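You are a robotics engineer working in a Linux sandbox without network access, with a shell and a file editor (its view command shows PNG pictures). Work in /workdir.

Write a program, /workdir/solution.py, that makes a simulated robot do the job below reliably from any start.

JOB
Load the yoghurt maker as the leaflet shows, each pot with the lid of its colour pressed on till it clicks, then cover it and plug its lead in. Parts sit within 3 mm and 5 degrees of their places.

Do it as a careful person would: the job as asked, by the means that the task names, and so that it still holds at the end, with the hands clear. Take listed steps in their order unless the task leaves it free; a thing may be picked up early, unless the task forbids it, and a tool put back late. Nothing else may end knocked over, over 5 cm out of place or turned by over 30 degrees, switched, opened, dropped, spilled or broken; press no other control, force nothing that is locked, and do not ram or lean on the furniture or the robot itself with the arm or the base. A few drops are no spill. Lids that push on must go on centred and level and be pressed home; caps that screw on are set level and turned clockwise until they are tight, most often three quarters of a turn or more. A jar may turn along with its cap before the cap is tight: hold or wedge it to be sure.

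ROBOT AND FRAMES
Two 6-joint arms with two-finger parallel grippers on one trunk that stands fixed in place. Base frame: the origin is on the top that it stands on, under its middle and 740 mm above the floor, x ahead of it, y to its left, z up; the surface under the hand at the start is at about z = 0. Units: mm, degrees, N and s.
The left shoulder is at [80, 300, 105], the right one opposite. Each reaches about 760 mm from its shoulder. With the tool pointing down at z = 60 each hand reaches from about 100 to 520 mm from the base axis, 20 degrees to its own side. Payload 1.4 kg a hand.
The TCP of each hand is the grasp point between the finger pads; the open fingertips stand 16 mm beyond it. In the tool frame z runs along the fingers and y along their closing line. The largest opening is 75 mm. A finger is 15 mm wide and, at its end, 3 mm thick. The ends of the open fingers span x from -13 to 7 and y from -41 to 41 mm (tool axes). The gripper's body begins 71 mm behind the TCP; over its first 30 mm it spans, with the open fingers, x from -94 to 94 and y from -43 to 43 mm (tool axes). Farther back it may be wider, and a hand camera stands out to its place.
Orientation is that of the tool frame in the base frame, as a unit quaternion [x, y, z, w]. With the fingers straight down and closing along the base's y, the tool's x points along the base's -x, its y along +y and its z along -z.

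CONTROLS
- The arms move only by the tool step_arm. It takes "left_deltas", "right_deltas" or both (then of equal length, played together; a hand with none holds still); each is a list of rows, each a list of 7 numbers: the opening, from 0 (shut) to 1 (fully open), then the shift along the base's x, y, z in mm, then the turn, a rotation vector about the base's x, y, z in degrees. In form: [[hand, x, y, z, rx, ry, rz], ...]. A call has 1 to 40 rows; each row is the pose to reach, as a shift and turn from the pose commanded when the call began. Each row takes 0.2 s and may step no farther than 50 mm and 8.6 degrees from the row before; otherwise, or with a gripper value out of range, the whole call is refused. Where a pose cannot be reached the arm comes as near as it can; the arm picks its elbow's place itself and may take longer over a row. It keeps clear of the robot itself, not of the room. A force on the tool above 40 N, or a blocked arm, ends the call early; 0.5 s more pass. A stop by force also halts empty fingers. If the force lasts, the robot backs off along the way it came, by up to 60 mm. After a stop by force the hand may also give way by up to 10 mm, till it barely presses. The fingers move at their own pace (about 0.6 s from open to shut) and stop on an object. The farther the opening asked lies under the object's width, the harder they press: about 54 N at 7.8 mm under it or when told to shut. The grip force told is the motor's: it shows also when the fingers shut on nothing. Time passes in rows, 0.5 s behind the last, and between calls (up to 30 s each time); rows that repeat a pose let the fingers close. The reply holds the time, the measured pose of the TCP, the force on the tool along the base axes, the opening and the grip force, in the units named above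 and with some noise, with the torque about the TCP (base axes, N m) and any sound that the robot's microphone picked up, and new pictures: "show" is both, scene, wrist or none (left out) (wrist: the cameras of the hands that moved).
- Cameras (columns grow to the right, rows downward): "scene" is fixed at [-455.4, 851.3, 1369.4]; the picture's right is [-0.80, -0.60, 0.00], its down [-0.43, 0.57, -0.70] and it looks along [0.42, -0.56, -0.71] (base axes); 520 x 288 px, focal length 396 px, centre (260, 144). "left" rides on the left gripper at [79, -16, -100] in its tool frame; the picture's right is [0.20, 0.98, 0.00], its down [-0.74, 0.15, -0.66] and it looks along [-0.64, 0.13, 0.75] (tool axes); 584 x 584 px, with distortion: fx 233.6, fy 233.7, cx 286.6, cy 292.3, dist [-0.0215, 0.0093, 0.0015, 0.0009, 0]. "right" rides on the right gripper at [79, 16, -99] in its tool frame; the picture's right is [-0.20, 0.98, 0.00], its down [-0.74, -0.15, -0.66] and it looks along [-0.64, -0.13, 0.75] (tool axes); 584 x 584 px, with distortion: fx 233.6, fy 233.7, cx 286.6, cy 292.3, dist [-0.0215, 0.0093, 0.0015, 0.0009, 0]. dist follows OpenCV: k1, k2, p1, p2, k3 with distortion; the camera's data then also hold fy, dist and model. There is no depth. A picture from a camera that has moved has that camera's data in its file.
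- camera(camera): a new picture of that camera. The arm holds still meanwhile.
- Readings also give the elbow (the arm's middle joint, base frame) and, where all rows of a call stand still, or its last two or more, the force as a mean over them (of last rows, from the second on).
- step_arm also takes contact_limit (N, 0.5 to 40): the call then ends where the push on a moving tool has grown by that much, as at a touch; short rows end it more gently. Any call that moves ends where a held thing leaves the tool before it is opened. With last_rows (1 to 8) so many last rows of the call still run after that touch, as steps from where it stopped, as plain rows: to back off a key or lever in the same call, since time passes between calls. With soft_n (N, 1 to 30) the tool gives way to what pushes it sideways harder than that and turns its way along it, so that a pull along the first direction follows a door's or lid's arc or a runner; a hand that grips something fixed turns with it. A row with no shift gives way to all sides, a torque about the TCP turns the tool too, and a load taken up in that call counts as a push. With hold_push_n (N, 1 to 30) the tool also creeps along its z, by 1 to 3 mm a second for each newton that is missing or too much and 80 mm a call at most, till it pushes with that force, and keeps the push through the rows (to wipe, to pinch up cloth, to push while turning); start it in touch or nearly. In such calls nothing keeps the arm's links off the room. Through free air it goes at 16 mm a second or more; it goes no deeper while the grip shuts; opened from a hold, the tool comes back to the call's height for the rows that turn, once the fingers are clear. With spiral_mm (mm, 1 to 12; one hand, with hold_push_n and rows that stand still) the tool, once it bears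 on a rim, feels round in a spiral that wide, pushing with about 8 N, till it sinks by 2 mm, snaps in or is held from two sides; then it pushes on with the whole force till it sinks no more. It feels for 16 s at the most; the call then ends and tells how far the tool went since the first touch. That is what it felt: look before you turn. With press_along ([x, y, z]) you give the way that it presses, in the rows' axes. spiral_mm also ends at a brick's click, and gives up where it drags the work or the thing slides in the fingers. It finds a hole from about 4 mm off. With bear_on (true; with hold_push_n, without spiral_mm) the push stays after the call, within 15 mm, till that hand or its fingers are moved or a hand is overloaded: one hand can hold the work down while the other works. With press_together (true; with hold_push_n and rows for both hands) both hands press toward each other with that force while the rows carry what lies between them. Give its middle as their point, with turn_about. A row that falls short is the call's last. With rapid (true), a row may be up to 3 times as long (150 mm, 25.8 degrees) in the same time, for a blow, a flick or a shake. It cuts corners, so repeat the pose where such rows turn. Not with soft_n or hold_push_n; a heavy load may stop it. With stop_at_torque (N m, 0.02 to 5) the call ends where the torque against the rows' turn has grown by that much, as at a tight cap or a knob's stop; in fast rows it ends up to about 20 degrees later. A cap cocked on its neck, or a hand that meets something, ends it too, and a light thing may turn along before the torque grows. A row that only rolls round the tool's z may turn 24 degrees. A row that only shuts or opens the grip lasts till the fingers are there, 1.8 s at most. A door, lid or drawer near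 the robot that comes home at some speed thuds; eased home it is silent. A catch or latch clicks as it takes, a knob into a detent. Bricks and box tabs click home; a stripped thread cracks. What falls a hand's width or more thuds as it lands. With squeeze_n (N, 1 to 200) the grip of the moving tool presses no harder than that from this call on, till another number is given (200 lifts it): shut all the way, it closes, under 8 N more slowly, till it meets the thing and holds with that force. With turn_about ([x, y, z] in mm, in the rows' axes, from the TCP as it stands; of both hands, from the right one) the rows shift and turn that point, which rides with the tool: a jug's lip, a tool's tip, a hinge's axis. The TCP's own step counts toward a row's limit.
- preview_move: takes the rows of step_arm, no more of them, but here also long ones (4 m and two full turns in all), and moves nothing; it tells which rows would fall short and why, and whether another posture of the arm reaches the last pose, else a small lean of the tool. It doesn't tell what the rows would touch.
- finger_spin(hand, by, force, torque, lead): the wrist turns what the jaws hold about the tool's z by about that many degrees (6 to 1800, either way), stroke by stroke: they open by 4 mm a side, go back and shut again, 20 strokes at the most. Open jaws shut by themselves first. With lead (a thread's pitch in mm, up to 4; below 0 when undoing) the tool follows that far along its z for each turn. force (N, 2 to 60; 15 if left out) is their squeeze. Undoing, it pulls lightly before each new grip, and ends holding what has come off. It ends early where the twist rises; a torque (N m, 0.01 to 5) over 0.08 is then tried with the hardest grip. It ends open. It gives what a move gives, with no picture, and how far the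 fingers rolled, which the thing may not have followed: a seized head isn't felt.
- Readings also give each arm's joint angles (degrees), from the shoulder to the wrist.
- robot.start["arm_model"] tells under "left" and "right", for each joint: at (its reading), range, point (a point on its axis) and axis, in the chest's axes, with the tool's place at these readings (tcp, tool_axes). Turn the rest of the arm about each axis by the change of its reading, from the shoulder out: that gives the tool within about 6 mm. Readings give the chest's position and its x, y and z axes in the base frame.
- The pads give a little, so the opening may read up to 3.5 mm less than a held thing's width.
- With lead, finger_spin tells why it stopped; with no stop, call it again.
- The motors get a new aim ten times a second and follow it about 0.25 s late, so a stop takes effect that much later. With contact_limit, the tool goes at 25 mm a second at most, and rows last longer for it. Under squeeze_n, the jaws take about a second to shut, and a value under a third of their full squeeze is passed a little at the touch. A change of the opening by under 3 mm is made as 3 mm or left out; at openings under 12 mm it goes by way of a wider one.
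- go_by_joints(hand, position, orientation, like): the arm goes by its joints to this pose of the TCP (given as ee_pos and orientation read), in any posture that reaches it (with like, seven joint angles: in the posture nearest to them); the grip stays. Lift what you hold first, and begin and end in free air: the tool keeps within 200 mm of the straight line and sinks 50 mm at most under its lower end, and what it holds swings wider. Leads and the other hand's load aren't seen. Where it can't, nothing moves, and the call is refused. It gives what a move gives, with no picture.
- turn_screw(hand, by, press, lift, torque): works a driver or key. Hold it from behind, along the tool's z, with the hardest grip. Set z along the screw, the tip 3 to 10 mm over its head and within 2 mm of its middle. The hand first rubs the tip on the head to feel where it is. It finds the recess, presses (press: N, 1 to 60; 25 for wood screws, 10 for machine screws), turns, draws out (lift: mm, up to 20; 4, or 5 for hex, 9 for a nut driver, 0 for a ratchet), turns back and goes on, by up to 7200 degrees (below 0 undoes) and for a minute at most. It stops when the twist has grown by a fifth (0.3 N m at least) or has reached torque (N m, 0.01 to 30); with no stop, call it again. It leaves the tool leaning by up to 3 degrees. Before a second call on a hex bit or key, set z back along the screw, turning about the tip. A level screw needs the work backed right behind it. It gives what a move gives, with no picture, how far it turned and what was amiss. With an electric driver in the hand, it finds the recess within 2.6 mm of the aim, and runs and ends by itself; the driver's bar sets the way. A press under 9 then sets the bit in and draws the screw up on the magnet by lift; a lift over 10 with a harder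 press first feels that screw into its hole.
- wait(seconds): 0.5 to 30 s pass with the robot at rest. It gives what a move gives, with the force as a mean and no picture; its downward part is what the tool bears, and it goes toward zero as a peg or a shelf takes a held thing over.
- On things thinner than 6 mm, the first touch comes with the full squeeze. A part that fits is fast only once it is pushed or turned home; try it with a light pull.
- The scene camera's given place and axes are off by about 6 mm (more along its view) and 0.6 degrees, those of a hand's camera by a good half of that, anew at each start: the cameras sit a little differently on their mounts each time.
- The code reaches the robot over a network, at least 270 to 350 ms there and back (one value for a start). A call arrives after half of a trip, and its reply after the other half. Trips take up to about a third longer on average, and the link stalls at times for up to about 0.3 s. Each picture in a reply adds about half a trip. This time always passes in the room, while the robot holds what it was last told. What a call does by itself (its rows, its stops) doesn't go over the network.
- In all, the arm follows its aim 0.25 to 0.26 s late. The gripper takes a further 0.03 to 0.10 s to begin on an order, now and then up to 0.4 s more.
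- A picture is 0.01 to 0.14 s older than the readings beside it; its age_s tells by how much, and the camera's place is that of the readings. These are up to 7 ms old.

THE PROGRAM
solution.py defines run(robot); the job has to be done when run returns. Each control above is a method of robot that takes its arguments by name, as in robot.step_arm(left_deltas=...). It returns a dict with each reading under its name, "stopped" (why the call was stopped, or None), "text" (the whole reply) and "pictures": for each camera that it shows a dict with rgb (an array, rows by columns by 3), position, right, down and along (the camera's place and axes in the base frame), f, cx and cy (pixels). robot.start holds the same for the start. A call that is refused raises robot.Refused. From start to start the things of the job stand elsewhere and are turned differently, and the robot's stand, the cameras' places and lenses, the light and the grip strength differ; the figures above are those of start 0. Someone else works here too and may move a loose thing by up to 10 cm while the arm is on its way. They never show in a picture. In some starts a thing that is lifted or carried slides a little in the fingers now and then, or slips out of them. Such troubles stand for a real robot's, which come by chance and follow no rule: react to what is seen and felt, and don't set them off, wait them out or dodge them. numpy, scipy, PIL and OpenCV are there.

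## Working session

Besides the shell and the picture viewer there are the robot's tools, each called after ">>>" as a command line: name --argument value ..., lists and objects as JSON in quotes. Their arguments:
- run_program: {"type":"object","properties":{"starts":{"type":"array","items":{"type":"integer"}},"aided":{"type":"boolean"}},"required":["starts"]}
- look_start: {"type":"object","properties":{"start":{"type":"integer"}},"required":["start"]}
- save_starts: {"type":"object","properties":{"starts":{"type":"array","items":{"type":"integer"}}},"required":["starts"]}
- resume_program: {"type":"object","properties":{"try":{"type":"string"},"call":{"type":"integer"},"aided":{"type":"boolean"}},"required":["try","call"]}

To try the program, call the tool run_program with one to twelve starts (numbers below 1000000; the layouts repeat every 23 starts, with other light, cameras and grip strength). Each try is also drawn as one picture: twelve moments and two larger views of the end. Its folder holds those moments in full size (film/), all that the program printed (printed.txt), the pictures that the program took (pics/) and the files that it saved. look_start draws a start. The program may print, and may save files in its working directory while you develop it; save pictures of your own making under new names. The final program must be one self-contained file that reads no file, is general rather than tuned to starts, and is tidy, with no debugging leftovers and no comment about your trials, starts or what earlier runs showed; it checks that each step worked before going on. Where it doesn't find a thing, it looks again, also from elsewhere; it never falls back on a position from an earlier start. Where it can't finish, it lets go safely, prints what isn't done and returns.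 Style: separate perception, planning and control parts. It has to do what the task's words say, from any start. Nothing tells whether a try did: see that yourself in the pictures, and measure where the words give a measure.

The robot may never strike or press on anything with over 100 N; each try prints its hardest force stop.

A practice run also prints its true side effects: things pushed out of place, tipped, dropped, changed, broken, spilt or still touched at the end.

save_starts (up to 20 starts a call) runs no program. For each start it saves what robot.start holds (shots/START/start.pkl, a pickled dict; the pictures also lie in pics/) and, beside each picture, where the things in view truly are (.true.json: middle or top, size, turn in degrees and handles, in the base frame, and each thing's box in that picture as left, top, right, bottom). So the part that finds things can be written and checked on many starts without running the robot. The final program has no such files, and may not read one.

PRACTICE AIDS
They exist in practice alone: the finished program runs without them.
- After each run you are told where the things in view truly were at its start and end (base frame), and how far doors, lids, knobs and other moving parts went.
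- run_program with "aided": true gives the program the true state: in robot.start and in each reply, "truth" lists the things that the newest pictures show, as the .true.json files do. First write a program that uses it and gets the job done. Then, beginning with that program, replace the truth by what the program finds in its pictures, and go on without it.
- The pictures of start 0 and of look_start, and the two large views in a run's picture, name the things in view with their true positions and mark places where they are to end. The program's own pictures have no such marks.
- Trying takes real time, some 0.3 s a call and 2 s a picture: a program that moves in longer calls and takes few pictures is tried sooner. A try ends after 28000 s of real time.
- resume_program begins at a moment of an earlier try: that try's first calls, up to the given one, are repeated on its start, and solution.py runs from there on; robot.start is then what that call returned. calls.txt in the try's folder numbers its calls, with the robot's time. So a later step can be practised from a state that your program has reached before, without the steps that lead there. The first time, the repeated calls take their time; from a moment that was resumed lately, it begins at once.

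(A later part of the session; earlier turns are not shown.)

```bash
cd /workdir && cat src/10_head.py src/20_geometry.py src/30_view.py src/40_shapes.py
```

```text
"""Load a yoghurt maker with seven pots, lid them, cover it and plug it in.

The file has five parts: geometry, perception, planning, control and the job.
Units are mm, degrees and N. Poses are 4 x 4 matrices in the base frame.
"""
import math
import re
from contextlib import suppress
from dataclasses import dataclass, replace
from functools import cache, partial
from itertools import product

import cv2
import numpy as np
from scipy import ndimage
from scipy.optimize import least_squares
from scipy.spatial.transform import Rotation


class Trouble(Exception):
    """A step did not work out as it should."""


# =============================================================================
# Geometry: poses and the arms' kinematics
# =============================================================================

def turn(axis, angle):
    """Pose that turns about the x (0), y (1) or z (2) axis."""
    c, s = math.cos(math.radians(angle)), math.sin(math.radians(angle))
    i, j = (axis + 1) % 3, (axis + 2) % 3
    pose = np.eye(4)
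    pose[i, i], pose[i, j], pose[j, i], pose[j, j] = c, -s, s, c
    return pose


def shift(x, y, z):
    pose = np.eye(4)
    pose[:3, 3] = x, y, z
    return pose


def twist(vector):
    """Pose from a shift and a rotation vector."""
    pose = shift(*vector[:3])
    pose[:3, :3] = cv2.Rodrigues(np.radians(np.asarray(vector[3:], float)))[0]
    return pose


def untwist(pose):
    return np.r_[pose[:3, 3], Rotation.from_matrix(pose[:3, :3]).as_rotvec(degrees=True)]


def inverse(pose):
    return np.linalg.inv(pose)


def apply(pose, points):
    return np.asarray(points, float) @ pose[:3, :3].T + pose[:3, 3]


def difference(start, end):
    """Shift and rotation vector from one pose to another, in base axes."""
    return np.r_[end[:3, 3] - start[:3, 3], untwist(end @ inverse(start))[3:]]


def moved(pose, change):
    """The inverse of difference."""
    result = twist(np.r_[0, 0, 0, change[3:]]) @ pose
    result[:3, 3] = pose[:3, 3] + change[:3]
    return result


def line(start, end, step=25.0, swing=4.5, least=1):
    """Poses along a straight move, without its start."""
    change = difference(start, end)
    count = math.ceil(max(1, least, length(change[:3]) / step, length(change[3:]) / swing))
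    return [moved(start, change * (index + 1) / count) for index in range(count)]


def sweep(centre, start, end, step=30.0, swing=5.5):
    """Poses along a move that swings round an upright axis, without its start."""
    first, last = bearing(start[:3, 3] - centre), bearing(end[:3, 3] - centre)
    local = inverse(standing(centre, first)) @ start
    change = difference(local, inverse(standing(centre, last)) @ end)
    travel = length(change[:3]) + math.radians(abs(last - first)) * length(local[:2, 3])
    count = max(1, math.ceil(travel / step), math.ceil((length(change[3:]) + abs(last - first)) / swing))
    return [standing(centre, first + (last - first) * part) @ moved(local, change * part)
            for part in np.arange(1, count + 1) / count]


def raised(pose, height):
    return shift(0, 0, height) @ pose


def length(vector):
    return float(np.linalg.norm(vector))


def apart(one, other):
    """Level distance between two places."""
    return math.hypot(one[0] - other[0], one[1] - other[1])


def bearing(vector):
    return math.degrees(math.atan2(vector[1], vector[0]))


def unit(angle):
    """Level unit vector(s) of a bearing."""
    a = np.radians(angle)
    return np.stack([np.cos(a), np.sin(a), np.zeros_like(a)], -1)


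def wrap(angle, period=360.0):
    return (angle + period / 2) % period - period / 2


def lean(pose):
    """Angle between a pose's z axis and the vertical."""
    return math.degrees(math.acos(np.clip(pose[2, 2], -1, 1)))


def heading_of(tool):
    """The bearing square to the fingers' closing line that points away from the hand's camera."""
    return bearing(np.cross(tool[:3, 1], UP))


def standing(place, yaw=0.0):
    return shift(*place) @ turn(2, yaw)


DOWN = np.diag([-1.0, 1.0, -1.0, 1.0])
UP = np.array([0.0, 0.0, 1.0])


def hand_pose(place, heading, tilt, roll=0.0):
    """Fingers down, leant by tilt towards heading; the camera trails behind."""
    return standing(place, heading) @ turn(1, -tilt) @ turn(2, roll) @ DOWN


class Linkage:
    """The six moving joints of one arm."""
    LOW = np.array([-148.0, -88, 12, -88, 2, -118])
    HIGH = np.array([173.0, 118, 175, 88, 178, 118])
    STRETCHED = 29.0    # with a straighter elbow the arm follows poorly
    STIFFNESS = np.array([170, 200, 200, 16, 14, 8.7])      # N m per radian
    SHOULDER, UPPER, FORE, RISE, WRIST = (20, 0, 105), 264.0, 245.0, 60.0, 74.0
    TOOL = np.array([44.0, 0.0, 166.3])

    def __init__(self, name):
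        self.side = 1 if name == "right" else -1
        self.base = np.array([60.0, -300.0 * self.side, 0.0])

    def frames(self, q):
        """Poses at the shoulder, elbow, forearm's end, wrist and tool."""
        s = self.side
        shoulder = standing(self.base, s * q[0]) @ shift(*self.SHOULDER) @ turn(1, q[1])
        elbow = shoulder @ shift(0, 0, self.UPPER) @ turn(1, q[2] - 90)
        fore = elbow @ shift(self.FORE, 0, self.RISE) @ turn(1, q[3] - 90)
        wrist = fore @ shift(0, 0, -self.WRIST) @ turn(0, s * (90 - q[4])) @ turn(2, -s * q[5]) @ DOWN
        return shoulder, elbow, fore, wrist, wrist @ shift(*self.TOOL)

    def forward(self, q):
        return self.frames(q)[-1]

    def joints(self, pose):
        """Joint angles for a tool pose, whatever their limits; with a straight elbow if it is too far."""
        wrist = pose[:3, 3] - pose[:3, :3] @ self.TOOL - self.base
        swing = bearing(wrist)
        m = turn(2, -swing) @ pose @ DOWN
        pitch = math.atan2(m[0, 2], m[2, 2])
        x = math.hypot(wrist[0], wrist[1]) - self.SHOULDER[0] + self.WRIST * math.sin(pitch)
        z = wrist[2] - self.SHOULDER[2] + self.WRIST * math.cos(pitch)
        fore = math.hypot(self.FORE, self.RISE)
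        cosine = np.clip((x * x + z * z - self.UPPER ** 2 - fore ** 2) / (2 * self.UPPER * fore), -1, 1)
        bend = math.acos(cosine)
        q2 = math.atan2(x, z) - math.atan2(fore * math.sin(bend), self.UPPER + fore * cosine)
        q3 = bend + math.atan2(self.RISE, self.FORE)
        q5 = math.pi / 2 + self.side * math.asin(np.clip(m[1, 2], -1, 1))
        q6 = -self.side * math.atan2(m[1, 0], m[1, 1])
        return np.degrees([self.side * math.radians(swing), q2, q3, pitch - q2 - q3 + math.pi, q5, q6])

    def room(self, q):
        """How far the joints are from their nearest limit."""
        return min((q - self.LOW).min(), (self.HIGH - q).min())

    def give(self, q, force):
        """How far the motors have to lead the soft joints for the tool to exert a force."""
        tool = self.forward(q)[:3, 3]
        levers = np.array([self.forward(q + step)[:3, 3] - tool for step in np.degrees(np.eye(6) / 1000)])
        return np.degrees(levers @ force / self.STIFFNESS)



# =============================================================================
# Perception: pictures and edge fitting
# =============================================================================

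# An edge's tone is the mix of R, G and B that drops from its inside to its outside.
ANY, LIGHT, DARK = (0, 0, 0), (0.33, 0.33, 0.33), (-0.33, -0.33, -0.33)
TONES = {"yellow": (0.7, 0.1, -0.8), "purple": (0.6, -1.0, 0.4), "white": (0.8, 0, 0), "green": (-0.3, 0.9, -1.0)}

# One finger, from its gripping face, and the hand's body, in the tool frame.
FINGER = np.array([[6.5, 0, 16], [-6.5, 0, 16], [6.5, 2.5, 16], [-6.5, 2.5, 16], [11, 0, -71],
                   [11, 21.5, -57], [11, 21.5, -71], [-62, 0, -66], [-62, 21.5, -66]])
FULL_OPENING = 75.0
PLAY = 0.7      # how far a true edge may lie from that of its shape


def finger_corners(opening):
    return [(FINGER + [0, opening / 2, 0]) * [1, side, 1] for side in (1, -1)]


class View:
    """A hand camera's picture, white-balanced on the grey of the gripper."""
    GREY_PATCH = np.s_[480:580, 262:332]
    BODY = np.s_[392:, 80:505]

    def __init__(self, picture, mount, tool, opening):
        self.picture, self.tool, self.opening = picture, tool, opening
        self.focal = np.array([picture["f"], picture.get("fy", picture["f"])])
        self.centre = np.array([picture["cx"], picture["cy"]])
        self.distortion = picture.get("dist", [0.0] * 5)
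        rgb = cv2.GaussianBlur(np.asarray(picture["rgb"], np.float32), (0, 0), 0.7)
        grey = rgb[self.GREY_PATCH].mean((0, 1))
        gain = grey.mean() / grey
        self.image = np.minimum(rgb * gain, 255 * gain.min()).astype(np.float32)
        self.classes, self.level = self._classify(grey.mean())
        self.remount(mount)
        self.blockers = []

    def _classify(self, grey):
        """Colour class masks, and the table's brightness."""
        red, green, blue = cv2.split(self.image + 12)
        a, b = np.log(red / green), np.log(blue / green)
        table = (a < -0.2) & (np.abs(b) < 0.12)
        level = float(np.median(green[table])) if table.sum() > 3000 else 2.3 * grey + 12
        neutral = (np.abs(a) < 0.17) & (np.abs(b) < 0.2)
        masks = {"table": table,
                 "yellow": (b < -0.33) & (a > -0.2) & (a < 0.33) & (red > 0.55 * level),
                 "purple": (b > 0.2) & (a > 0.08),
                 "green": (a < -0.25) & (b < -0.14),
                 "pale": neutral & (red > 0.7 * level),
                 "white": neutral & (red > min(1.05 * level, 215)),
                 "dark": neutral & (green < 0.62 * level)}
        return masks, level

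    def remount(self, mount):
        """Set the camera's place on the hand, and with it the part of the picture that the hand leaves clear."""
        self.mount = mount
        hand = np.zeros(self.image.shape[:2], np.uint8)
        for corners in finger_corners(self.opening):
            pixels = self.project(apply(self.tool, corners))
            cv2.fillConvexPoly(hand, cv2.convexHull(np.round(pixels).astype(np.int32)), 1)
        hand[self.BODY] = 1
        hand[[0, -1]] = hand[:, [0, -1]] = 1
        self.clear = cv2.dilate(hand, np.ones((7, 7), np.uint8)) == 0

    @property
    def camera(self):
        return self.tool @ self.mount

    @property
    def eye(self):
        return self.camera[:3, 3]

    def project(self, points):
        camera = self.camera
        local = (np.asarray(points, float) - camera[:3, 3]) @ camera[:3, :3]
        depth = np.maximum(local[..., 2], 1e-3)
        x, y = np.clip(local[..., 0] / depth, -2, 2), np.clip(local[..., 1] / depth, -2, 2)
        k1, k2, p1, p2, k3 = self.distortion
        r = x * x + y * y
        lens = np.stack([x * k + 2 * p1 * x * y + p2 * (r + 2 * x * x),
                         y * k + p1 * (r + 2 * y * y) + 2 * p2 * x * y], -1)
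        return lens * self.focal + self.centre

    @staticmethod
    def sample(layer, pixels, how=cv2.INTER_LINEAR):
        if layer.dtype == bool:
            return View.sample(layer.view(np.uint8) * 255, pixels) / np.float32(255)
        grid = np.asarray(pixels, np.float32)
        flat = grid.reshape(-1, grid.shape[-2], 2)
        return cv2.remap(layer, flat, None, how).reshape(grid.shape[:-1] + layer.shape[2:])

    def sees(self, points):
        """Which points are in the picture and hidden by neither hand nor blockers."""
        seen = self.sample(self.clear, self.project(points)) > 0.99
        for pose, radius, height in self.blockers:
            local = inverse(pose)
            seen &= ~crosses_cylinder(apply(local, self.eye), apply(local, points), radius, height)
        return seen

    def share(self, name, points):
        """Share of the visible points that are of a colour class; nan if most are hidden."""
        seen = self.sees(points)
        if seen.mean() < 0.35:
            return math.nan
        return float(self.sample(self.classes[name], self.project(points))[seen].mean())

    def find_edges(self, pixels, normals, tones, reach):
        """Offsets along the normals to the best edge within reach, and its contrast."""
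        steps = np.arange(-reach - 1.25, reach + 1.3, 0.25)
        profile = self.sample(self.image, pixels[:, None] + normals[:, None] * steps[:, None], cv2.INTER_CUBIC)
        drop = profile[:, :-8] - profile[:, 8:]
        toned = np.einsum("nsc,nc->ns", drop, tones)
        strength = np.where(tones.any(1)[:, None], toned, np.linalg.norm(drop, axis=2) / 1.7) / self.level
        before, at, after = strength[:, :-2], strength[:, 1:-1], strength[:, 2:]
        steps = steps[5:-5]
        peaks = np.where((at >= before) & (at > after), at, 0)
        best = np.arange(len(at)), np.argmax(peaks * np.exp(-0.6 * (steps / reach) ** 2), 1)
        bend = np.minimum(before[best] - 2 * at[best] + after[best], -1e-9)
        return steps[best[1]] + np.clip((before[best] - after[best]) / bend, -1, 1) / 8, peaks[best]


def crosses_cylinder(eye, points, radius, height):
    """Which sight lines from the eye to the points pass through an upright cylinder."""
    ray = points - eye
    a = np.maximum(ray[..., 0] ** 2 + ray[..., 1] ** 2, 1e-9)
    b = ray[..., :2] @ eye[:2] / a
    root = np.sqrt(np.maximum(b * b - (eye[:2] @ eye[:2] - radius ** 2) / a, 0))
    rise = np.where(np.abs(ray[..., 2]) < 1e-9, 1e-9, ray[..., 2])
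    foot, top = -eye[2] / rise, (height - eye[2]) / rise
    enter = np.maximum(np.maximum(-b - root, np.minimum(foot, top)), 0)
    leave = np.minimum(np.minimum(-b + root, np.maximum(foot, top)), 1)
    return leave > enter


def edge(start, end, tone, count=8):
    """Samples of a straight edge that has its inside on the left, as rows (point, tangent, tone)."""
    start, end = np.asarray(start, float), np.asarray(end, float)
    points = start + np.outer((np.arange(count) + 1) / (count + 1), end - start)
    return np.c_[points, np.tile(np.r_[(end - start) / length(end - start), tone], (count, 1))]


def arc(radius, z, tone, eye=None, side=0, centre=(0, 0, 0), count=48):
    """Samples of a level circle: all of it, or its side that faces (1) or shuns (-1) the eye."""
    angles = np.arange(count) * 360 / count
    points = np.add(centre, radius * unit(angles)) + z * UP
    rows = np.c_[points, unit(angles + 90), np.tile(tone, (count, 1))]
    if side:
        sight = (eye - points) / np.linalg.norm(eye - points, axis=1)[:, None]
        rows = rows[side * (sight * unit(angles)).sum(1) > 0.03]
    return rows


@dataclass
class Fit:
    pose: np.ndarray
    share: float        # of the visible edge samples that the picture confirms
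    count: int          # of confirmed samples

    @property
    def score(self):
        return self.share * self.count


def best_fit(fits):
    return max(fits, key=lambda fit: fit.score)


def fit_edges(view, shape, start, freedom, reaches=(8, 5, 3, 2), faint=0.03, masked=True):
    """Move a shape from its start pose till its edges lie on those of the picture.

    shape(eye) gives the edge samples seen from an eye in its own frame; freedom holds
    the expected errors of the start pose, as a shift and a turn in that frame.
    """
    freedom = np.maximum(np.asarray(freedom, float), 1e-3)
    x, nudges = np.zeros(6), np.eye(6) * 0.01
    for reach in reaches:
        pose = start @ twist(x)
        rows = shape(apply(inverse(pose), view.eye))
        if masked and len(rows):
            rows = rows[view.sees(apply(pose, rows[:, :3]))]
        if len(rows) < 6:
            return Fit(start, 0.0, 0)
        points = rows[:, :3]
        pixels = view.project(apply(pose, points))
        along = view.project(apply(pose, points + 0.1 * rows[:, 3:6])) - pixels
        normals = along[:, ::-1] * [-1, 1] / np.maximum(np.linalg.norm(along, axis=1), 1e-9)[:, None]
        offsets, contrast = view.find_edges(pixels, normals, rows[:, 6:], reach)
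        slopes = np.stack([((view.project(apply(start @ twist(x + nudge), points)) - pixels) * normals).sum(1)
                           for nudge in nudges], 1) / 0.01
        step, scale = np.zeros(6), max(0.5, reach / 4)
        for width in (4, 2, 1, 1):
            misses = offsets - slopes @ step
            weights = (contrast > faint) / (1 + (misses / (scale * width)) ** 2) / (2 * scale) ** 2
            information = slopes.T @ (slopes * weights[:, None]) + np.diag(freedom ** -2)
            step = np.linalg.solve(information, slopes.T @ (weights * offsets) - x / freedom ** 2)
        x = x + step
    tolerance = np.clip(PLAY * view.focal[0] / np.linalg.norm(apply(pose, points) - view.eye, axis=1), 0.8, 1.6)
    good = (contrast > faint) & (np.abs(offsets - slopes @ step) < tolerance)
    return Fit(start @ twist(x), float(good.mean()), int(good.sum()))


def finger_edges(_eye):
    """The outline of the fully open fingers."""
    near, far, outer = [6.55, 37.5, 15.9], [-6.5, 37.5, 15.9], [6.55, 40, 15.9]
    bend, root, knee, hip = [-16.6, 37.5, 1.6], [-41.2, 37.5, -35.2], [9, 43.4, -14.2], [10.4, 52.7, -40]
    rows = np.vstack([edge(near, far, DARK, 3), edge(far, bend, DARK, 5), edge(bend, root, DARK, 9),
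                      edge(knee, outer, DARK, 8), edge(hip, knee, DARK, 10), edge(outer, near, DARK, 1)])
    return np.vstack([rows, rows * [1, -1, 1, -1, 1, -1, 1, 1, 1]])


def measure_mount(views):
    """The camera's true place on the hand, from where the open fingers show in the pictures."""
    errors = []
    for view in views:
        fit = fit_edges(view, finger_edges, view.tool, [3.3, 3.3, 3.5, 0.35, 0.35, 0.35],
                        (16, 12, 8, 5, 3, 2), masked=False)
        if fit.share > 0.6:
            errors.append(untwist(inverse(fit.pose) @ view.camera @ inverse(views[0].mount)))
    if not errors:
        raise Trouble("the fingers are not to be seen in the hand camera")
    return twist(np.median(errors, 0)) @ views[0].mount


# =============================================================================
# Perception: the shapes of the things
# =============================================================================

# A thing's frame lies in the middle of its foot. The maker's x points to its socket, the plug's to its nose.
RADIUS = {"pot": 27.3, "lid": 28.0, "maker": 115.0, "cover": 107.0, "plug": 24.0}
HEIGHT = {"pot": 64.0, "lid": 16.0, "maker": 52.0, "cover": 84.0, "plug": 16.0}
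MIDDLE = {"pot": 58.0, "lid": 8.0, "maker": 44.0, "cover": 75.0, "plug": 8.0}
WELLS = np.vstack([np.zeros(3), 72 * unit(np.arange(6) * 60.0)])
WELL_FLOOR, DECK, FILL_LEVEL, LID_SEAT, COVER_TOP = 24.0, 44.0, 58.0, 76.5, 60.0
PLUG_SEAT = standing((149.0, 0.0, 16.0), 180)
PLUG_NOSE = 11.0
PLUG_BOXES = [((-15.6, -9.4, 0.5), (15.6, 9.4, 15.6)), ((15, -6.8, 4.5), (26.8, 6.8, 11.5)),
              ((-27, -3.5, 5), (-15, 3.5, 11))]


@dataclass(eq=False)
class Thing:
    kind: str
    colour: str
    pose: np.ndarray
    error: float = 10.0     # how far its place may be off
    support: float = 0.0    # how much the pictures vouch for it
    upturned: bool = False

    @property
    def place(self):
        return self.pose[:3, 3]

    @property
    def name(self):
        return f"{self.colour} {self.kind}" if self.kind in ("pot", "lid") else self.kind

    @property
    def blocker(self):
        """The cylinder that it hides things behind."""
        if self.kind == "cover":
            return raised(self.pose, COVER_TOP), 16.0, 24.0
        return self.pose, RADIUS[self.kind], HEIGHT[self.kind]

    @property
    def solids(self):
        """Upright cylinders (x, y, radius, top) that fill it out."""
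        parts = {"maker": [(0, 0, 115, 48), (117, 0, 20, 36), (0, 85, 45, 42)],
                 "cover": [(0, 0, 107, 52), (0, 0, 85, 61), (0, 0, 16, 84)], "plug": [(0, 0, 14, 16)]}
        return [(*apply(self.pose, (x, y, 0))[:2], radius, self.place[2] + top)
                for x, y, radius, top in parts.get(self.kind, [(0, 0, RADIUS[self.kind], HEIGHT[self.kind])])]

    def edges(self, eye):
        """Samples of its edges that show from an eye in its own frame."""
        if self.kind in ("pot", "lid"):
            return (pot_edges if self.kind == "pot" else lid_edges)(eye, self.colour)
        return {"maker": maker_edges, "cover": cover_edges, "plug": plug_edges}[self.kind](eye)


def flanks(radius, foot, top, tone, eye, count=4):
    """The two upright outlines of a cylinder."""
    half = math.degrees(math.acos(min(1.0, radius / length(eye[:2]))))
    left, right = radius * unit(bearing(eye) - half), radius * unit(bearing(eye) + half)
    return np.vstack([edge(left + top * UP, left + foot * UP, tone, count),
                      edge(right + foot * UP, right + top * UP, tone, count)])


def lid_edges(eye, colour):
    tone = TONES[colour]
    return np.vstack([arc(27.6, 14.7, tone, eye, -1), arc(27.6, 0.5, tone, eye, 1)])


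def pot_edges(eye, colour):
    """The yoghurt's surface and the label. A white label is faint, so the yoghurt's foot stands in for it."""
    tone = np.array(TONES[colour])
    rows = [arc(21.5, FILL_LEVEL, TONES["white"], eye, -1), flanks(27.3, 23.8, 44.1, tone, eye)]
    if colour != "white":
        return np.vstack(rows + [arc(27.3, 44.1, -tone, eye, 1), arc(27.3, 23.8, tone, eye, 1)])
    rows.append(arc(21.5, FILL_LEVEL, LIGHT, eye, 1, count=24))
    if eye[2] > 1.8 * length(eye[:2]):
        return np.vstack(rows + [arc(27.3, 23.8, tone, eye, 1)])
    return np.vstack(rows + [arc(23.1, 2.5, tone, eye, 1), flanks(25.1, 7, 21, tone, eye, 3)])


def held_edges(thing, eye):
    """In the hand's shadow what is white may be darker than what lies behind it, but any label shows well."""
    if thing.kind == "pot":
        tone = np.array(TONES[thing.colour])
        return np.vstack([arc(21.5, FILL_LEVEL, ANY, eye, -1, count=32), arc(27.3, 44.1, -tone, eye, 1),
                          arc(27.3, 23.8, tone, eye, 1), arc(23.1, 2.5, ANY, eye, 1, count=16)])
    rows = thing.edges(eye)
    if thing.colour == "white":
        rows[:, 6:] = ANY
    return rows


def maker_edges(eye):
    rows = [arc(114.7, 51.3, ANY, eye, -1, count=90)]
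    for well in WELLS:
        rows += [arc(29.7, DECK, ANY, eye, 1, well, 30), arc(28.2, 41.2, ANY, eye, -1, well, 30)]
    return np.vstack(rows)


def knob_edges(eye):
    return np.vstack([arc(14.0, 83.8, ANY, eye, -1, count=32), flanks(15.7, 69.5, 82.5, ANY, eye, 6),
                      arc(11.7, 60.3, (-0.6, 0, -0.6), eye, 1, count=32)])


def cover_edges(eye):
    return np.vstack([knob_edges(eye), arc(107.0, 0.5, (0, -0.5, -0.5), eye, 1, count=40)])


def crosses_box(eye, points, low, high):
    """Which sight lines through the points meet a box, before or behind them."""
    ray = points - eye
    ray = np.where(np.abs(ray) < 1e-9, 1e-9, ray)
    one, other = (low - eye) / ray, (high - eye) / ray
    return np.minimum(one, other).max(1) < np.maximum(one, other).min(1)


def box_outline(boxes, tone, eye, spacing):
    """The outline of a group of boxes, each given by two opposite corners."""
    rows = [np.zeros((0, 9))]
    for (low, high), axis, out_i, out_j in product(boxes, range(3), (-1, 1), (-1, 1)):
        i, j = (axis + 1) % 3, (axis + 2) % 3
        start = np.array(low, float)
        start[i], start[j] = (high if out_i > 0 else low)[i], (high if out_j > 0 else low)[j]
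        end = start.copy()
        end[axis] = high[axis]
        faces_i, faces_j = (eye - start)[i] * out_i > 0, (eye - start)[j] * out_j > 0
        if faces_i == faces_j:
            continue
        if (out_i * out_j > 0) != faces_i:
            start, end = end, start
        part = edge(start, end, tone, max(1, int(length(end - start) / spacing) - 1))
        for other in boxes:
            if other != (low, high):
                part = part[~crosses_box(eye, part[:, :3], np.subtract(other[0], 0.7), np.add(other[1], 0.7))]
        rows.append(part)
    return np.vstack(rows)


def plug_edges(eye):
    return box_outline(PLUG_BOXES, (0, -0.5, -0.5), eye, 2.5)


def boss_edges(eye):
    """The outline of the socket's boss where it stands out against the table."""
    rows = box_outline([((105, -16.7, 8.7), (132.4, 16.7, 35.3))], TONES["white"], eye, 1.5)
    return rows[~crosses_cylinder(eye, eye + 2 * (rows[:, :3] - eye), RADIUS["maker"] + 1.5, HEIGHT["maker"] + 1)]


def stack_edges(parts, eye):
    """The edges of things that stand together in the maker's frame and hide each other."""
    every = []
    for part in parts:
        rows = part.edges(apply(inverse(part.pose), eye))
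        rows[:, :3], rows[:, 3:6] = apply(part.pose, rows[:, :3]), rows[:, 3:6] @ part.pose[:3, :3].T
        for other in parts:
            if other is not part and other.kind in ("pot", "lid"):
                rows = rows[~crosses_cylinder(eye - other.place, rows[:, :3] - other.place,
                                              RADIUS[other.kind], HEIGHT[other.kind])]
        every.append(rows)
    return np.vstack(every)


def rings(radii, z, count=16):
    return np.vstack([radius * unit(np.arange(count) * 360 / count) + z * UP for radius in radii])


def front(radius, levels, eye):
    """Points on the side of a cylinder that faces the eye."""
    return np.vstack([radius * unit(bearing(eye) + np.linspace(-50, 50, 9)) + z * UP for z in levels])


def is_upturned(view, lid):
    """A lid's top is plain, while its hollow side shows a dark corner where the far wall meets the floor."""
    rows = apply(standing(lid.place, bearing(lid.place - view.eye)),
                 [[(x, y, 15.5) for y in range(-6, 7, 2)] for x in range(-9, 18, 2)])
    profile = np.median(view.sample(view.image, view.project(rows)).mean(2), 1)[view.sees(rows).all(1)]
    return len(profile) > 5 and profile.min() < 0.8 * profile.max()


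def looks_right(view, thing):
    """Whether the picture has the thing's colours where they belong."""
    eye = apply(inverse(thing.pose), view.eye)
    colour = "pale" if thing.colour == "white" else thing.colour

    def share(name, points):
        return view.share(name, apply(thing.pose, points))

    if thing.colour == "white" and eye[2] - MIDDLE[thing.kind] > 3.5 * length(eye[:2]):
        return False    # from straight above, any pot looks like a white lid
    on_table = not share("table", front(39, (0,), eye)) < 0.35
    if thing.kind == "pot":
        label = front(27, (28, 34, 40), eye)
        if thing.colour == "white":
            labelled = on_table and share("table", label) < 0.3 and share("yellow", label) + share("purple", label) < 0.1
        else:
            labelled = share(colour, label) > 0.5
        return labelled and share("pale", rings((6, 12, 17), FILL_LEVEL)) > 0.85
    if thing.kind == "lid":
        return on_table and share(colour, rings((6, 13, 19, 24), 15)) > 0.85
    if thing.kind == "cover":
        return (share("green", front(14, (71, 75, 79), eye)) > 0.6 and share("green", rings((45, 70, 95), 55)) < 0.15
                and not share("table", front(107, (8, 20, 32), eye)) < 0.5)
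    beside = [(x, y, 0) for x in (-12, 0, 12, 24) for y in (-30, 30)]
    return share("dark", rings((3, 6), 16, 8)) > 0.8 and share("table", beside) > 0.45
```

```bash
cd /workdir && cat src/45_find.py src/50_calibrate.py src/55_scene.py
```

```text
# =============================================================================
# Perception: finding things in pictures
# =============================================================================

CELL, SIGHT = 5.0, 880.0
GRID = np.stack(np.meshgrid(np.arange(-120, 950, CELL), np.arange(-900, 901, CELL), [0.0], indexing="ij"), -1)[:, :, 0]


def overhead(view, name, z):
    """A colour class as seen from above on a level plane, and where that plane is seen."""
    pixels = view.project(GRID + z * UP)
    seen = view.sample(view.clear, pixels) * (np.linalg.norm(GRID - view.eye, axis=2) < SIGHT)
    return view.sample(view.classes[name], pixels) * seen, seen


def overhead_of_all(views, name, z):
    parts = [overhead(view, name, z) for view in views]
    seen = sum(part[1] for part in parts)
    return sum(part[0] for part in parts) / np.maximum(seen, 1), np.minimum(seen, 1)


def ring_share(layer, inner, outer, least=0.5):
    """For each cell, the class's share in a ring round it; nan where too little is seen."""
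    steps = np.arange(-(outer // CELL), outer // CELL + 1) * CELL
    distance = np.hypot(*np.meshgrid(steps, steps))
    kernel = ((distance >= inner) & (distance <= outer)).astype(np.float32)
    hits, seen = (cv2.filter2D(part, -1, kernel / kernel.sum(), borderType=cv2.BORDER_CONSTANT) for part in layer)
    return np.where(seen > least, hits / np.maximum(seen, 1e-6), np.nan)


def peaks(score, least, apart, most):
    """Places of the best local maxima of a score over the grid."""
    score = cv2.GaussianBlur(np.nan_to_num(score, nan=0.0), (0, 0), 1)
    cells = np.argwhere((score == ndimage.maximum_filter(score, int(apart / CELL))) & (score > least))
    places = []
    for cell in sorted(map(tuple, cells), key=lambda cell: -score[cell]):
        if all(length(GRID[cell] - other) > apart / 2 for other in places):
            places.append(GRID[cell])
    return places[:most]


def round_spots(view, name, z, radius, most, margin=8):
    """Places where a colour class fills a disc and little of the ring round it, the nearest first."""
    layer = overhead(view, name, z)
    inside, around = ring_share(layer, 0, radius), ring_share(layer, radius + margin, radius + margin + 8, 0.3)
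    return sorted(peaks(np.where(inside > 0.6, inside - around, 0), 0.3, 45, most),
                  key=lambda place: length(place - view.eye))


def pot_spots(view):
    """Places with a white disc over them, or with a pale top over something that stands out on the table."""
    table = overhead(view, "table", 6)
    upright = (ring_share(table, 0, 18) < 0.3) & (ring_share(overhead(view, "pale", FILL_LEVEL), 0, 17) > 0.8)
    feet = peaks(np.where(upright, ring_share(table, 31, 39), 0), 0.3, 45, 12)
    return round_spots(view, "white", FILL_LEVEL, 19, 14) + feet


@dataclass(eq=False)
class Sighting:
    """One thing in one picture."""
    view: View
    kind: str
    colour: str
    local: np.ndarray   # its middle in the camera's frame
    yaw: float
    share: float

    @property
    def place(self):
        """Where its sight line puts its foot on the table."""
        ray = self.view.camera[:3, :3] @ self.local
        return (self.view.eye + ray * (MIDDLE[self.kind] - self.view.eye[2]) / ray[2]) * [1, 1, 0]

    @property
    def error(self):
        """How far that place may be off, by the camera's tilt and, if it is low, by its height."""
        distance, height = length(self.local), max(self.view.eye[2] - MIDDLE[self.kind], 1)
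        return 1 + (0.008 * distance + 10 * max(0.0, 1 - height / 100)) * distance / height


def sighting(view, thing, share):
    local = apply(inverse(view.camera) @ thing.pose, MIDDLE[thing.kind] * UP)
    return Sighting(view, thing.kind, thing.colour, local, bearing(thing.pose[:, 0]), share)


def reaches_for(view, place, doubt):
    """Search widths in pixels that narrow down from a doubt in mm."""
    widest = 2 + 1.2 * doubt * view.focal[0] / length(view.eye - place)
    return [reach for reach in (24, 16, 10, 6, 4) if reach < widest + 2] + [3, 2, 2]


def fit_standing(view, thing, doubt, rise, enough=2.0):
    """A thing on the table as this picture has it, with the share of its edges found; None if it is not there.

    Its colours have to be right too, unless enough of its edges are found.
    """
    freedom = [doubt, doubt, rise, 0, 0, 12 if thing.kind == "plug" else 0]
    fit = fit_edges(view, thing.edges, thing.pose, freedom, reaches_for(view, thing.place, doubt))
    found = replace(thing, pose=fit.pose)
    stands = fit.share > 0.63 and fit.count >= 14 and abs(found.place[2]) < 4 + 3 * rise
    return (found, fit.share) if stands and (fit.share > enough or looks_right(view, found)) else None


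def plug_ways(view, place):
    """The likeliest turns of a plug lying here: its lead leaves at the tail."""
    def evidence(yaw):
        pose = standing(place, yaw)
        body = [(x, y, 10) for x in (-12, 0, 12) for y in (-6, 0, 6)] + [(22, 0, 8), (-22, 0, 8), (-30, 0, 5)]
        around = [(x, y, 4) for x in (-10, 0, 10) for y in (-19, 19)] + [(40, y, 4) for y in (-8, 0, 8)]
        return np.nan_to_num(view.share("dark", apply(pose, body)) - view.share("dark", apply(pose, around)))

    best = max(range(0, 360, 15), key=evidence)
    return best, best + 180


def has_lead(view, plug):
    """Whether a dark line runs off behind the plug."""
    rows = apply(plug.pose, [[(-behind, y, 4) for y in range(-14, 15, 2)] for behind in (36, 42, 48, 54)])
    green = np.maximum(view.sample(view.image, view.project(rows))[..., 1], 1)
    return np.mean(view.sees(rows).all(1) * (1 - green.min(1) / green.mean(1))) > 0.15


def candidates(view):
    """Guesses at things in a picture, as lists of alternatives."""
    for place in pot_spots(view):
        label = place + front(27, (28, 34, 40), view.eye - place)
        colours = [colour for colour in ("yellow", "purple") if view.share(colour, label) > 0.15]
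        yield [Thing("pot", colour, standing(place)) for colour in colours or ("white", "yellow", "purple")]
    for colour in ("yellow", "purple", "white"):
        for place in round_spots(view, colour, 10, 26, 8):
            yield [Thing("lid", colour, standing(place))]
    for place in round_spots(view, "green", MIDDLE["cover"], 13, 4, 20):
        yield [Thing("cover", "green", standing(place))]
    for place in round_spots(view, "dark", 10, 9, 4, 22):
        yield [Thing("plug", "dark", standing(place, yaw)) for yaw in plug_ways(view, place)]


def find_things(view, slack):
    """Sightings of loose things; slack is the doubt in the camera's tilt, in degrees."""
    found, blockers = [], list(view.blockers)
    for guesses in candidates(view):
        rise = 1.5 + math.radians(slack) * length(guesses[0].place - view.eye)
        fits = [fit for fit in (fit_standing(view, guess, rise + 8, rise) for guess in guesses)
                if fit and (fit[0].kind != "plug" or has_lead(view, fit[0]))]
        if fits:
            thing, share = max(fits, key=lambda fit: fit[1])
            found.append(sighting(view, thing, share))
            view.blockers.append(thing.blocker)
    view.blockers = blockers
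    return found


def group(sightings, gate):
    """Sort sightings into groups that show the same thing."""
    groups = []
    for one in sorted(sightings, key=lambda one: one.error):
        near = [(length(one.place - members[0].place), index) for index, members in enumerate(groups)
                if (members[0].kind, members[0].colour) == (one.kind, one.colour)
                and all(other.view is not one.view for other in members)]
        if near and min(near)[0] < gate(one):
            groups[min(near)[1]].append(one)
        else:
            groups.append([one])
    return groups


def fit_maker(view, pose, doubt, shape=maker_edges):
    """The maker's pose in this view, starting from one that may be off by doubt."""
    return fit_edges(view, shape, pose, [doubt, doubt, 2.5, 0.6, 0.6, doubt * 0.7], reaches_for(view, pose[:3, 3], doubt))


def socket_evidence(views, pose):
    """How well a boss and, a quarter turn on, a panel stand out from the maker in this pose."""
    boss = [[x, y, 28.0] for x in (120, 124, 128) for y in (-9, 0, 9)]
    panel = [[x, 119.0, z] for x in (-30, -20, -10, 0, 10, 20, 30) for z in (14, 22, 30)]
    beside = [[x, y, 28.0] for x in (124, 128) for y in (-32, -28, 28, 32)]
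    score = 0.0
    for view in views:
        kept, view.blockers = view.blockers, [(pose, RADIUS["maker"], HEIGHT["maker"])]
        score += np.nan_to_num(view.share("table", apply(pose, beside)) - 2 * view.share("table", apply(pose, boss)))
        score += np.nan_to_num(2 * view.share("green", apply(pose, panel)))
        view.blockers = kept
    return score


def find_maker(views):
    """The empty maker's pose, or None."""
    inside = ring_share(overhead_of_all(views, "pale", DECK), 0, 100)
    around = ring_share(overhead_of_all(views, "table", DECK), 125, 150, 0.3)
    for place in peaks(np.where(inside > 0.6, inside + around, 0), 0.9, 150, 3):
        whole = apply(standing(place), rings((50, 100), DECK))
        best = max(views, key=lambda view: view.sees(whole).mean() / length(view.eye - place))
        fit = max((fit_maker(best, standing(place, yaw), 12) for yaw in range(0, 60, 10)), key=lambda fit: fit.count)
        if fit.share > 0.55 and fit.count > 60:
            pose = standing(fit.pose[:3, 3] * [1, 1, 0], bearing(fit.pose[:, 0]))
            return max((pose @ turn(2, 60 * k) for k in range(6)), key=lambda pose: socket_evidence(views, pose))
    return None


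def maker_sightings(views, pose):
    """For every other outer well, its sightings in the views that show the maker well."""
    fits = [(view, fit_maker(view, pose, 6)) for view in views]
    return [[sighting(view, Thing("maker", "white", fit.pose @ shift(*well)), fit.share)
             for view, fit in fits if fit.share > 0.55 and fit.count > 70] for well in WELLS[1::2]]


# =============================================================================
# Perception: where the arms truly are
# =============================================================================

class Calibration:
    """An arm's camera mount, the offsets of its six joints and the shift and tilt of its foot."""
    EXPECTED = np.array([0.7, 0.8, 0.8, 2.5, 2.0, 2.5, 7.0, 4.0, 3.0, 0.4, 0.8])

    def __init__(self, linkage):
        self.linkage, self.mount = linkage, None
        self.adopt(np.zeros(len(self.EXPECTED)))

    def adopt(self, offsets):
        self.offsets = offsets.copy()
        base = shift(*self.linkage.base)
        self.foot = base @ twist(np.r_[offsets[6:], 0]) @ inverse(base)
        self.unfoot = inverse(self.foot)

    def tool(self, joints):
        """The true tool pose at these joint readings."""
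        return self.foot @ self.linkage.forward(joints + self.offsets[:6])

    def joints(self, tool):
        """The joint readings at which the tool truly has this pose."""
        return self.linkage.joints(self.unfoot @ tool) - self.offsets[:6]

    def room(self, tool):
        """How far the joints stay from their limits in this pose; below zero if it is out of reach."""
        joints = self.joints(tool)
        return min(self.linkage.room(joints), joints[2] + self.offsets[2] - self.linkage.LOW[2] - 2)

    def strain(self, tool):
        """By how much the elbow is straighter than it should be in this pose."""
        return max(0.0, self.linkage.STRETCHED - self.joints(tool)[2])


def calibrate(shots, groups):
    """Set the joint offsets so that all sightings of each thing agree.

    shots maps each view to its arm's calibration and the joints as they were read.
    """
    arms = list(dict.fromkeys(arm for arm, _ in shots.values()))
    views = list(shots)
    every = [(index, one) for index, members in enumerate(groups) for one in members]
    if not every:
        return
    thing = np.array([index for index, _ in every])
    shot = np.array([views.index(one.view) for _, one in every])
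    local = np.array([one.local for _, one in every])
    height = np.array([MIDDLE[one.kind] for _, one in every])
    distance = np.linalg.norm(local, axis=1)[:, None]
    doubt = np.array([[{"maker": 0.01, "lid": 0.02}.get(one.kind, 0.05)] for _, one in every])
    across, along = 1 + 0.006 * distance, 1 + doubt * distance * (1 + distance / 400)
    split = len(Calibration.EXPECTED) * len(arms)

    def set_offsets(x):
        for arm, offsets in zip(arms, x[:split].reshape(len(arms), -1)):
            arm.adopt(offsets)
        for view, (arm, joints) in shots.items():
            view.tool = arm.tool(joints)

    def misses(x):
        set_offsets(x)
        cameras = np.array([view.camera for view in views])[shot]
        ray = np.einsum("nij,nj->ni", cameras[:, :3, :3], local / distance)
        miss = cameras[:, :3, 3] + ray * distance - np.c_[x[split:].reshape(-1, 2)[thing], height]
        deep = ray * (miss * ray).sum(1)[:, None]
        scaled = (miss - deep) / across + deep / along
        softened = scaled / (1 + (scaled ** 2).sum(1)[:, None] / 9) ** 0.35
        return np.r_[softened.ravel(), x[:split] / np.tile(Calibration.EXPECTED, len(arms))]

    start = np.concatenate([arm.offsets for arm in arms] + [members[0].place[:2] for members in groups])
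    set_offsets(least_squares(misses, start, max_nfev=25, x_scale="jac").x)


def calibrate_by_survey(shots):
    """Calibrate the arms on the things that a round of pictures shows. Returns the maker's pose, or None."""
    views = list(shots)

    def repeated(sightings, gate):
        return [members for members in group(sightings, gate) if len(members) > 1]

    coloured = [one for view in views for one in find_things(view, 3) if one.colour in ("yellow", "purple")]
    calibrate(shots, repeated(coloured, lambda one: 20 + 6 * one.error))
    calibrate(shots, repeated(coloured, lambda one: 20 + 3 * one.error))
    maker = find_maker(views)
    if maker is None:
        return None
    wells = [members for members in maker_sightings(views, maker) if members]
    for view in views:
        view.blockers = [(maker, RADIUS["maker"], HEIGHT["maker"])]
    sightings = [one for view in views for one in find_things(view, 1)]
    for view in views:
        view.blockers = []
    calibrate(shots, wells + repeated(sightings, lambda one: 15 + 2 * one.error))
    return find_maker(views)


# =============================================================================
# Perception: the map of the table
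# =============================================================================

def pose_in_hand(tool, thing):
    """How a standing thing sits between the fingers that have just shut on it, in the tool frame."""
    pose = inverse(tool) @ standing(thing.place, heading_of(tool) + 180 * (thing.kind == "plug"))
    up = pose[:3, 2] * [1, 0, 1] / math.hypot(pose[0, 2], pose[2, 2])
    across = np.array([0.0, math.copysign(1, pose[1, 1]), 0.0])
    pose[:3, :3], pose[1, 3] = np.transpose([np.cross(across, up), across, up]), 0.0
    return pose


def measure_load(view, load):
    """Update a held thing's pose in the tool frame: it can slide along the fingers and pivot between them."""
    pivot = shift(*apply(inverse(load.pose), (0, 0, 11)))
    last = view.tool @ load.pose @ pivot
    if load.kind == "cover" and apply(inverse(view.tool @ load.pose), view.eye)[2] < COVER_TOP + 15:
        return      # from so low down its knob cannot be made out
    loose, sure = (0.25, 0.7) if load.kind == "plug" else (1.0, 0.9)    # a plug's outline hardly tells its pitch

    def shape(eye):
        return held_edges(load, apply(pivot, eye)) - np.r_[pivot[:3, 3], np.zeros(6)]

    def fit_from(x, z, pitch, doubt, reaches):
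        freedom = [doubt, 0.3, doubt, 0, loose * doubt, 0]
        return fit_edges(view, shape, last @ shift(x, 0, z) @ turn(1, pitch), freedom, reaches)

    def merit(fit):
        change = difference(last, fit.pose)
        return fit.score * (1 - 0.02 * length(change[:3]) - 0.003 * length(change[3:]))

    fit = fit_from(0, 0, 0, 1.5, (4, 3, 2, 2))
    if fit.share < sure:
        starts = product((-8, -4, 0, 4, 8), (-12, -8, -4, 0, 4), (-14, -7, 0, 7, 14))
        slid = max((fit_from(*start, 2.5, (7, 4, 3, 2, 2)) for start in starts), key=merit)
        fit = slid if merit(slid) > 1.05 * merit(fit) + 2 else fit
    if fit.share > 0.55:
        load.pose = inverse(view.tool) @ fit.pose @ inverse(pivot)


class Scene:
    """What the pictures so far tell: the maker, what is in it, the loose things and the bare table."""

    def __init__(self):
        self.maker = None
        self.fitted = []    # things in or on the maker, posed in its frame
        self.loose = []
        self.hints = []     # places where something went missing
        self.bare = np.zeros(GRID.shape[:2], bool)

    def on_maker(self, part):
        return replace(part, pose=self.maker.pose @ part.pose)

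    def things(self):
        """Everything known, posed in the base frame."""
        return self.loose + [self.maker] + [self.on_maker(part) for part in self.fitted] if self.maker else self.loose

    def solids(self, without=()):
        return [solid for thing in self.things() if thing not in without for solid in thing.solids]

    def of_kind(self, kind, colour):
        """The loose things of this sort that are worth going to."""
        things = [thing for thing in self.loose if (thing.kind, thing.colour) == (kind, colour)]
        most = max((thing.support for thing in things), default=0)
        return [thing for thing in things if thing.support > min(0.5 * most, 0.7)]

    def take_in(self, view, held=None):
        """Bring the map up to date with a picture."""
        view.blockers = [thing.blocker for thing in self.things() + [held] if thing and thing not in self.loose]
        self.loose = [thing for thing in self.loose if not self._is_gone(view, thing)]
        for one in find_things(view, 0.7):
            self._add(one)
        view.blockers = []
        table, seen = overhead(view, "table", 0)
        near = np.linalg.norm(GRID - view.eye, axis=2) < 2.3 * view.eye[2]
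        self.bare |= ndimage.binary_erosion((table > 0.7) & (seen > 0.9) & near, iterations=2)

    @staticmethod
    def _is_gone(view, thing):
        size = 6 if thing.kind in ("cover", "plug") else 16
        if length(view.eye - thing.place) > 25 * size or thing.error > size:
            return False
        return view.share("table", apply(thing.pose, rings((size, 1.5 * size), MIDDLE[thing.kind]))) > 0.9

    def _add(self, one):
        if apart(one.place, self.maker.place) < RADIUS["maker"] + 15:
            return
        pose, support = standing(one.place, one.yaw), one.share / one.error ** 0.5
        for thing in sorted(self.loose, key=lambda thing: length(thing.place - one.place)):
            gate = min(70, 15 + 2 * (thing.error + one.error))
            if (thing.kind, thing.colour) == (one.kind, one.colour) and apart(thing.place, one.place) < gate:
                thing.support += support
                if one.error < max(thing.error, 3.5):
                    thing.pose, thing.error = pose, one.error
                return
        self.loose.append(Thing(one.kind, one.colour, pose, one.error, support))
        if one.error < 5 and (one.kind, one.colour) != ("lid", "white"):    # a pot's top can pass for a white lid
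            self._oust_others(self.loose[-1])

    def _oust_others(self, sure):
        """Strike out whatever was thought to stand where this thing surely does."""
        self.loose = [thing for thing in self.loose if thing is sure or "plug" in (thing.kind, sure.kind)
                      or apart(thing.place, sure.place) > RADIUS[thing.kind] + RADIUS[sure.kind] - 20]

    def confirm(self, view, thing, doubt):
        """Measure a loose thing in a close picture. False if it is not where it was."""
        view.blockers = [other.blocker for other in self.things() if other is not thing and other.error < 8]
        fit = fit_standing(view, thing, doubt, 5.0, 0.8) or fit_standing(view, thing, doubt + 9, 10.0, 0.8)
        view.blockers = []
        if not fit or not -10 < fit[0].pose[2, 3] < 17:
            return False
        thing.pose, thing.error, thing.support = fit[0].pose, 1.5, thing.support + 1
        thing.upturned = thing.kind == "lid" and is_upturned(view, thing)
        self._oust_others(thing)
        return True

    def review(self, view, place):
        """Measure what is thought to stand at a place. What does not show there loses support, and at last its entry."""
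        for thing in sorted(self.loose, key=lambda thing: -thing.support):
            if thing in self.loose and apart(thing.place, place) < 40 and not self.confirm(view, thing, 12):
                thing.support -= 0.5
        self.loose = [thing for thing in self.loose if thing.support > 0]

    def forget(self, thing):
        self.loose = [other for other in self.loose if other is not thing]
        self.hints.append(thing.place)

    def lifted(self, thing):
        self.loose.remove(thing)
        self.bare |= np.linalg.norm(GRID - thing.place, axis=2) < RADIUS[thing.kind] + 15

    def track_maker(self, view, held=None, doubt=5.0):
        """Measure the maker, with what stands in it, in a close picture. False if it does not show."""
        parts, sure = [Thing("maker", "white", np.eye(4))] + self.fitted, 0.52
        if held and held.kind == "cover":       # only the lids show well through it
            parts, sure = [part for part in self.fitted if part.kind == "lid"], 0.35

        def fit_from(x, y, doubt):
            return fit_maker(view, shift(x, y, 0) @ self.maker.pose, doubt, partial(stack_edges, parts))

        view.blockers = [held.blocker] if held else []
        fit = best_fit([fit_from(0, 0, doubt / 2), fit_from(0, 0, doubt)])
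        if fit.share < sure:    # it may have been moved
            steps = range(-105, 106, 15)
            far = best_fit(fit_from(x, y, 10) for x, y in product(steps, steps) if math.hypot(x, y) < 112)
            fit = far if far.score > 1.1 * fit.score and far.share > 0.8 * sure else fit
        view.blockers = []
        if fit.share < 0.6 * sure or fit.count < 35:
            return False
        self.maker.pose = standing(apply(fit.pose, DECK * UP) - DECK * UP, bearing(fit.pose[:, 0]))
        return True

    def track_socket(self, view, held):
        """Measure the socket's boss from above."""
        view.blockers = [(held.pose, 18.0, HEIGHT["plug"])]
        fits = [fit_edges(view, boss_edges, self.maker.pose, [doubt, doubt, 0.3, 0, 0, 0.3], reaches)
                for doubt, reaches in ((2, (5, 3, 2, 2)), (6, (20, 14, 10, 6, 4, 3, 2)))]
        view.blockers = []
        fit = max(fits, key=lambda fit: fit.count)
        if fit.share > 0.55 and fit.count > 15:
            self.maker.pose = fit.pose
        return fit.share > 0.55 and fit.count > 15

    def admit(self, view, part):
        """Count a part, posed in the maker's frame, as fitted if the picture shows it there and all the way down."""
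        thing = self.on_maker(part)
        fit = fit_edges(view, thing.edges, thing.pose, [3, 3, 2, 0, 0, 0], (8, 5, 3, 2))
        sits = fit.share > 0.3 and fit.pose[2, 3] < thing.place[2] + 3.3
        if sits:
            self.fitted.append(part)
        return sits

    def is_charted(self, place, radius=120.0):
        """Whether the table round a place has been seen to bear nothing but known things."""
        known = self.bare.copy()
        for x, y, size, _ in self.solids():
            known |= np.hypot(GRID[..., 0] - x, GRID[..., 1] - y) < size + 30
        return known[np.linalg.norm(GRID - place * [1, 1, 0], axis=2) < radius].mean() > 0.88

    def has_room(self, thing, place, margin=8.0):
        return all(apart(solid, place) > solid[2] + RADIUS[thing.kind] + margin for solid in self.solids([thing]))

    def free_spots(self, thing, margin):
        """Places on the bare table with room for the thing, for fingers round it and for a margin more."""
        bare = self.bare if thing.kind != "cover" else ndimage.binary_closing(self.bare, iterations=5)
        room = ndimage.distance_transform_edt(bare, CELL)
        for x, y, radius, _ in self.solids([thing]):
            room = np.minimum(room, np.hypot(GRID[..., 0] - x, GRID[..., 1] - y) - radius - 25)
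        return GRID[::3, ::3][room[::3, ::3] > RADIUS[thing.kind] + margin - 4]
```

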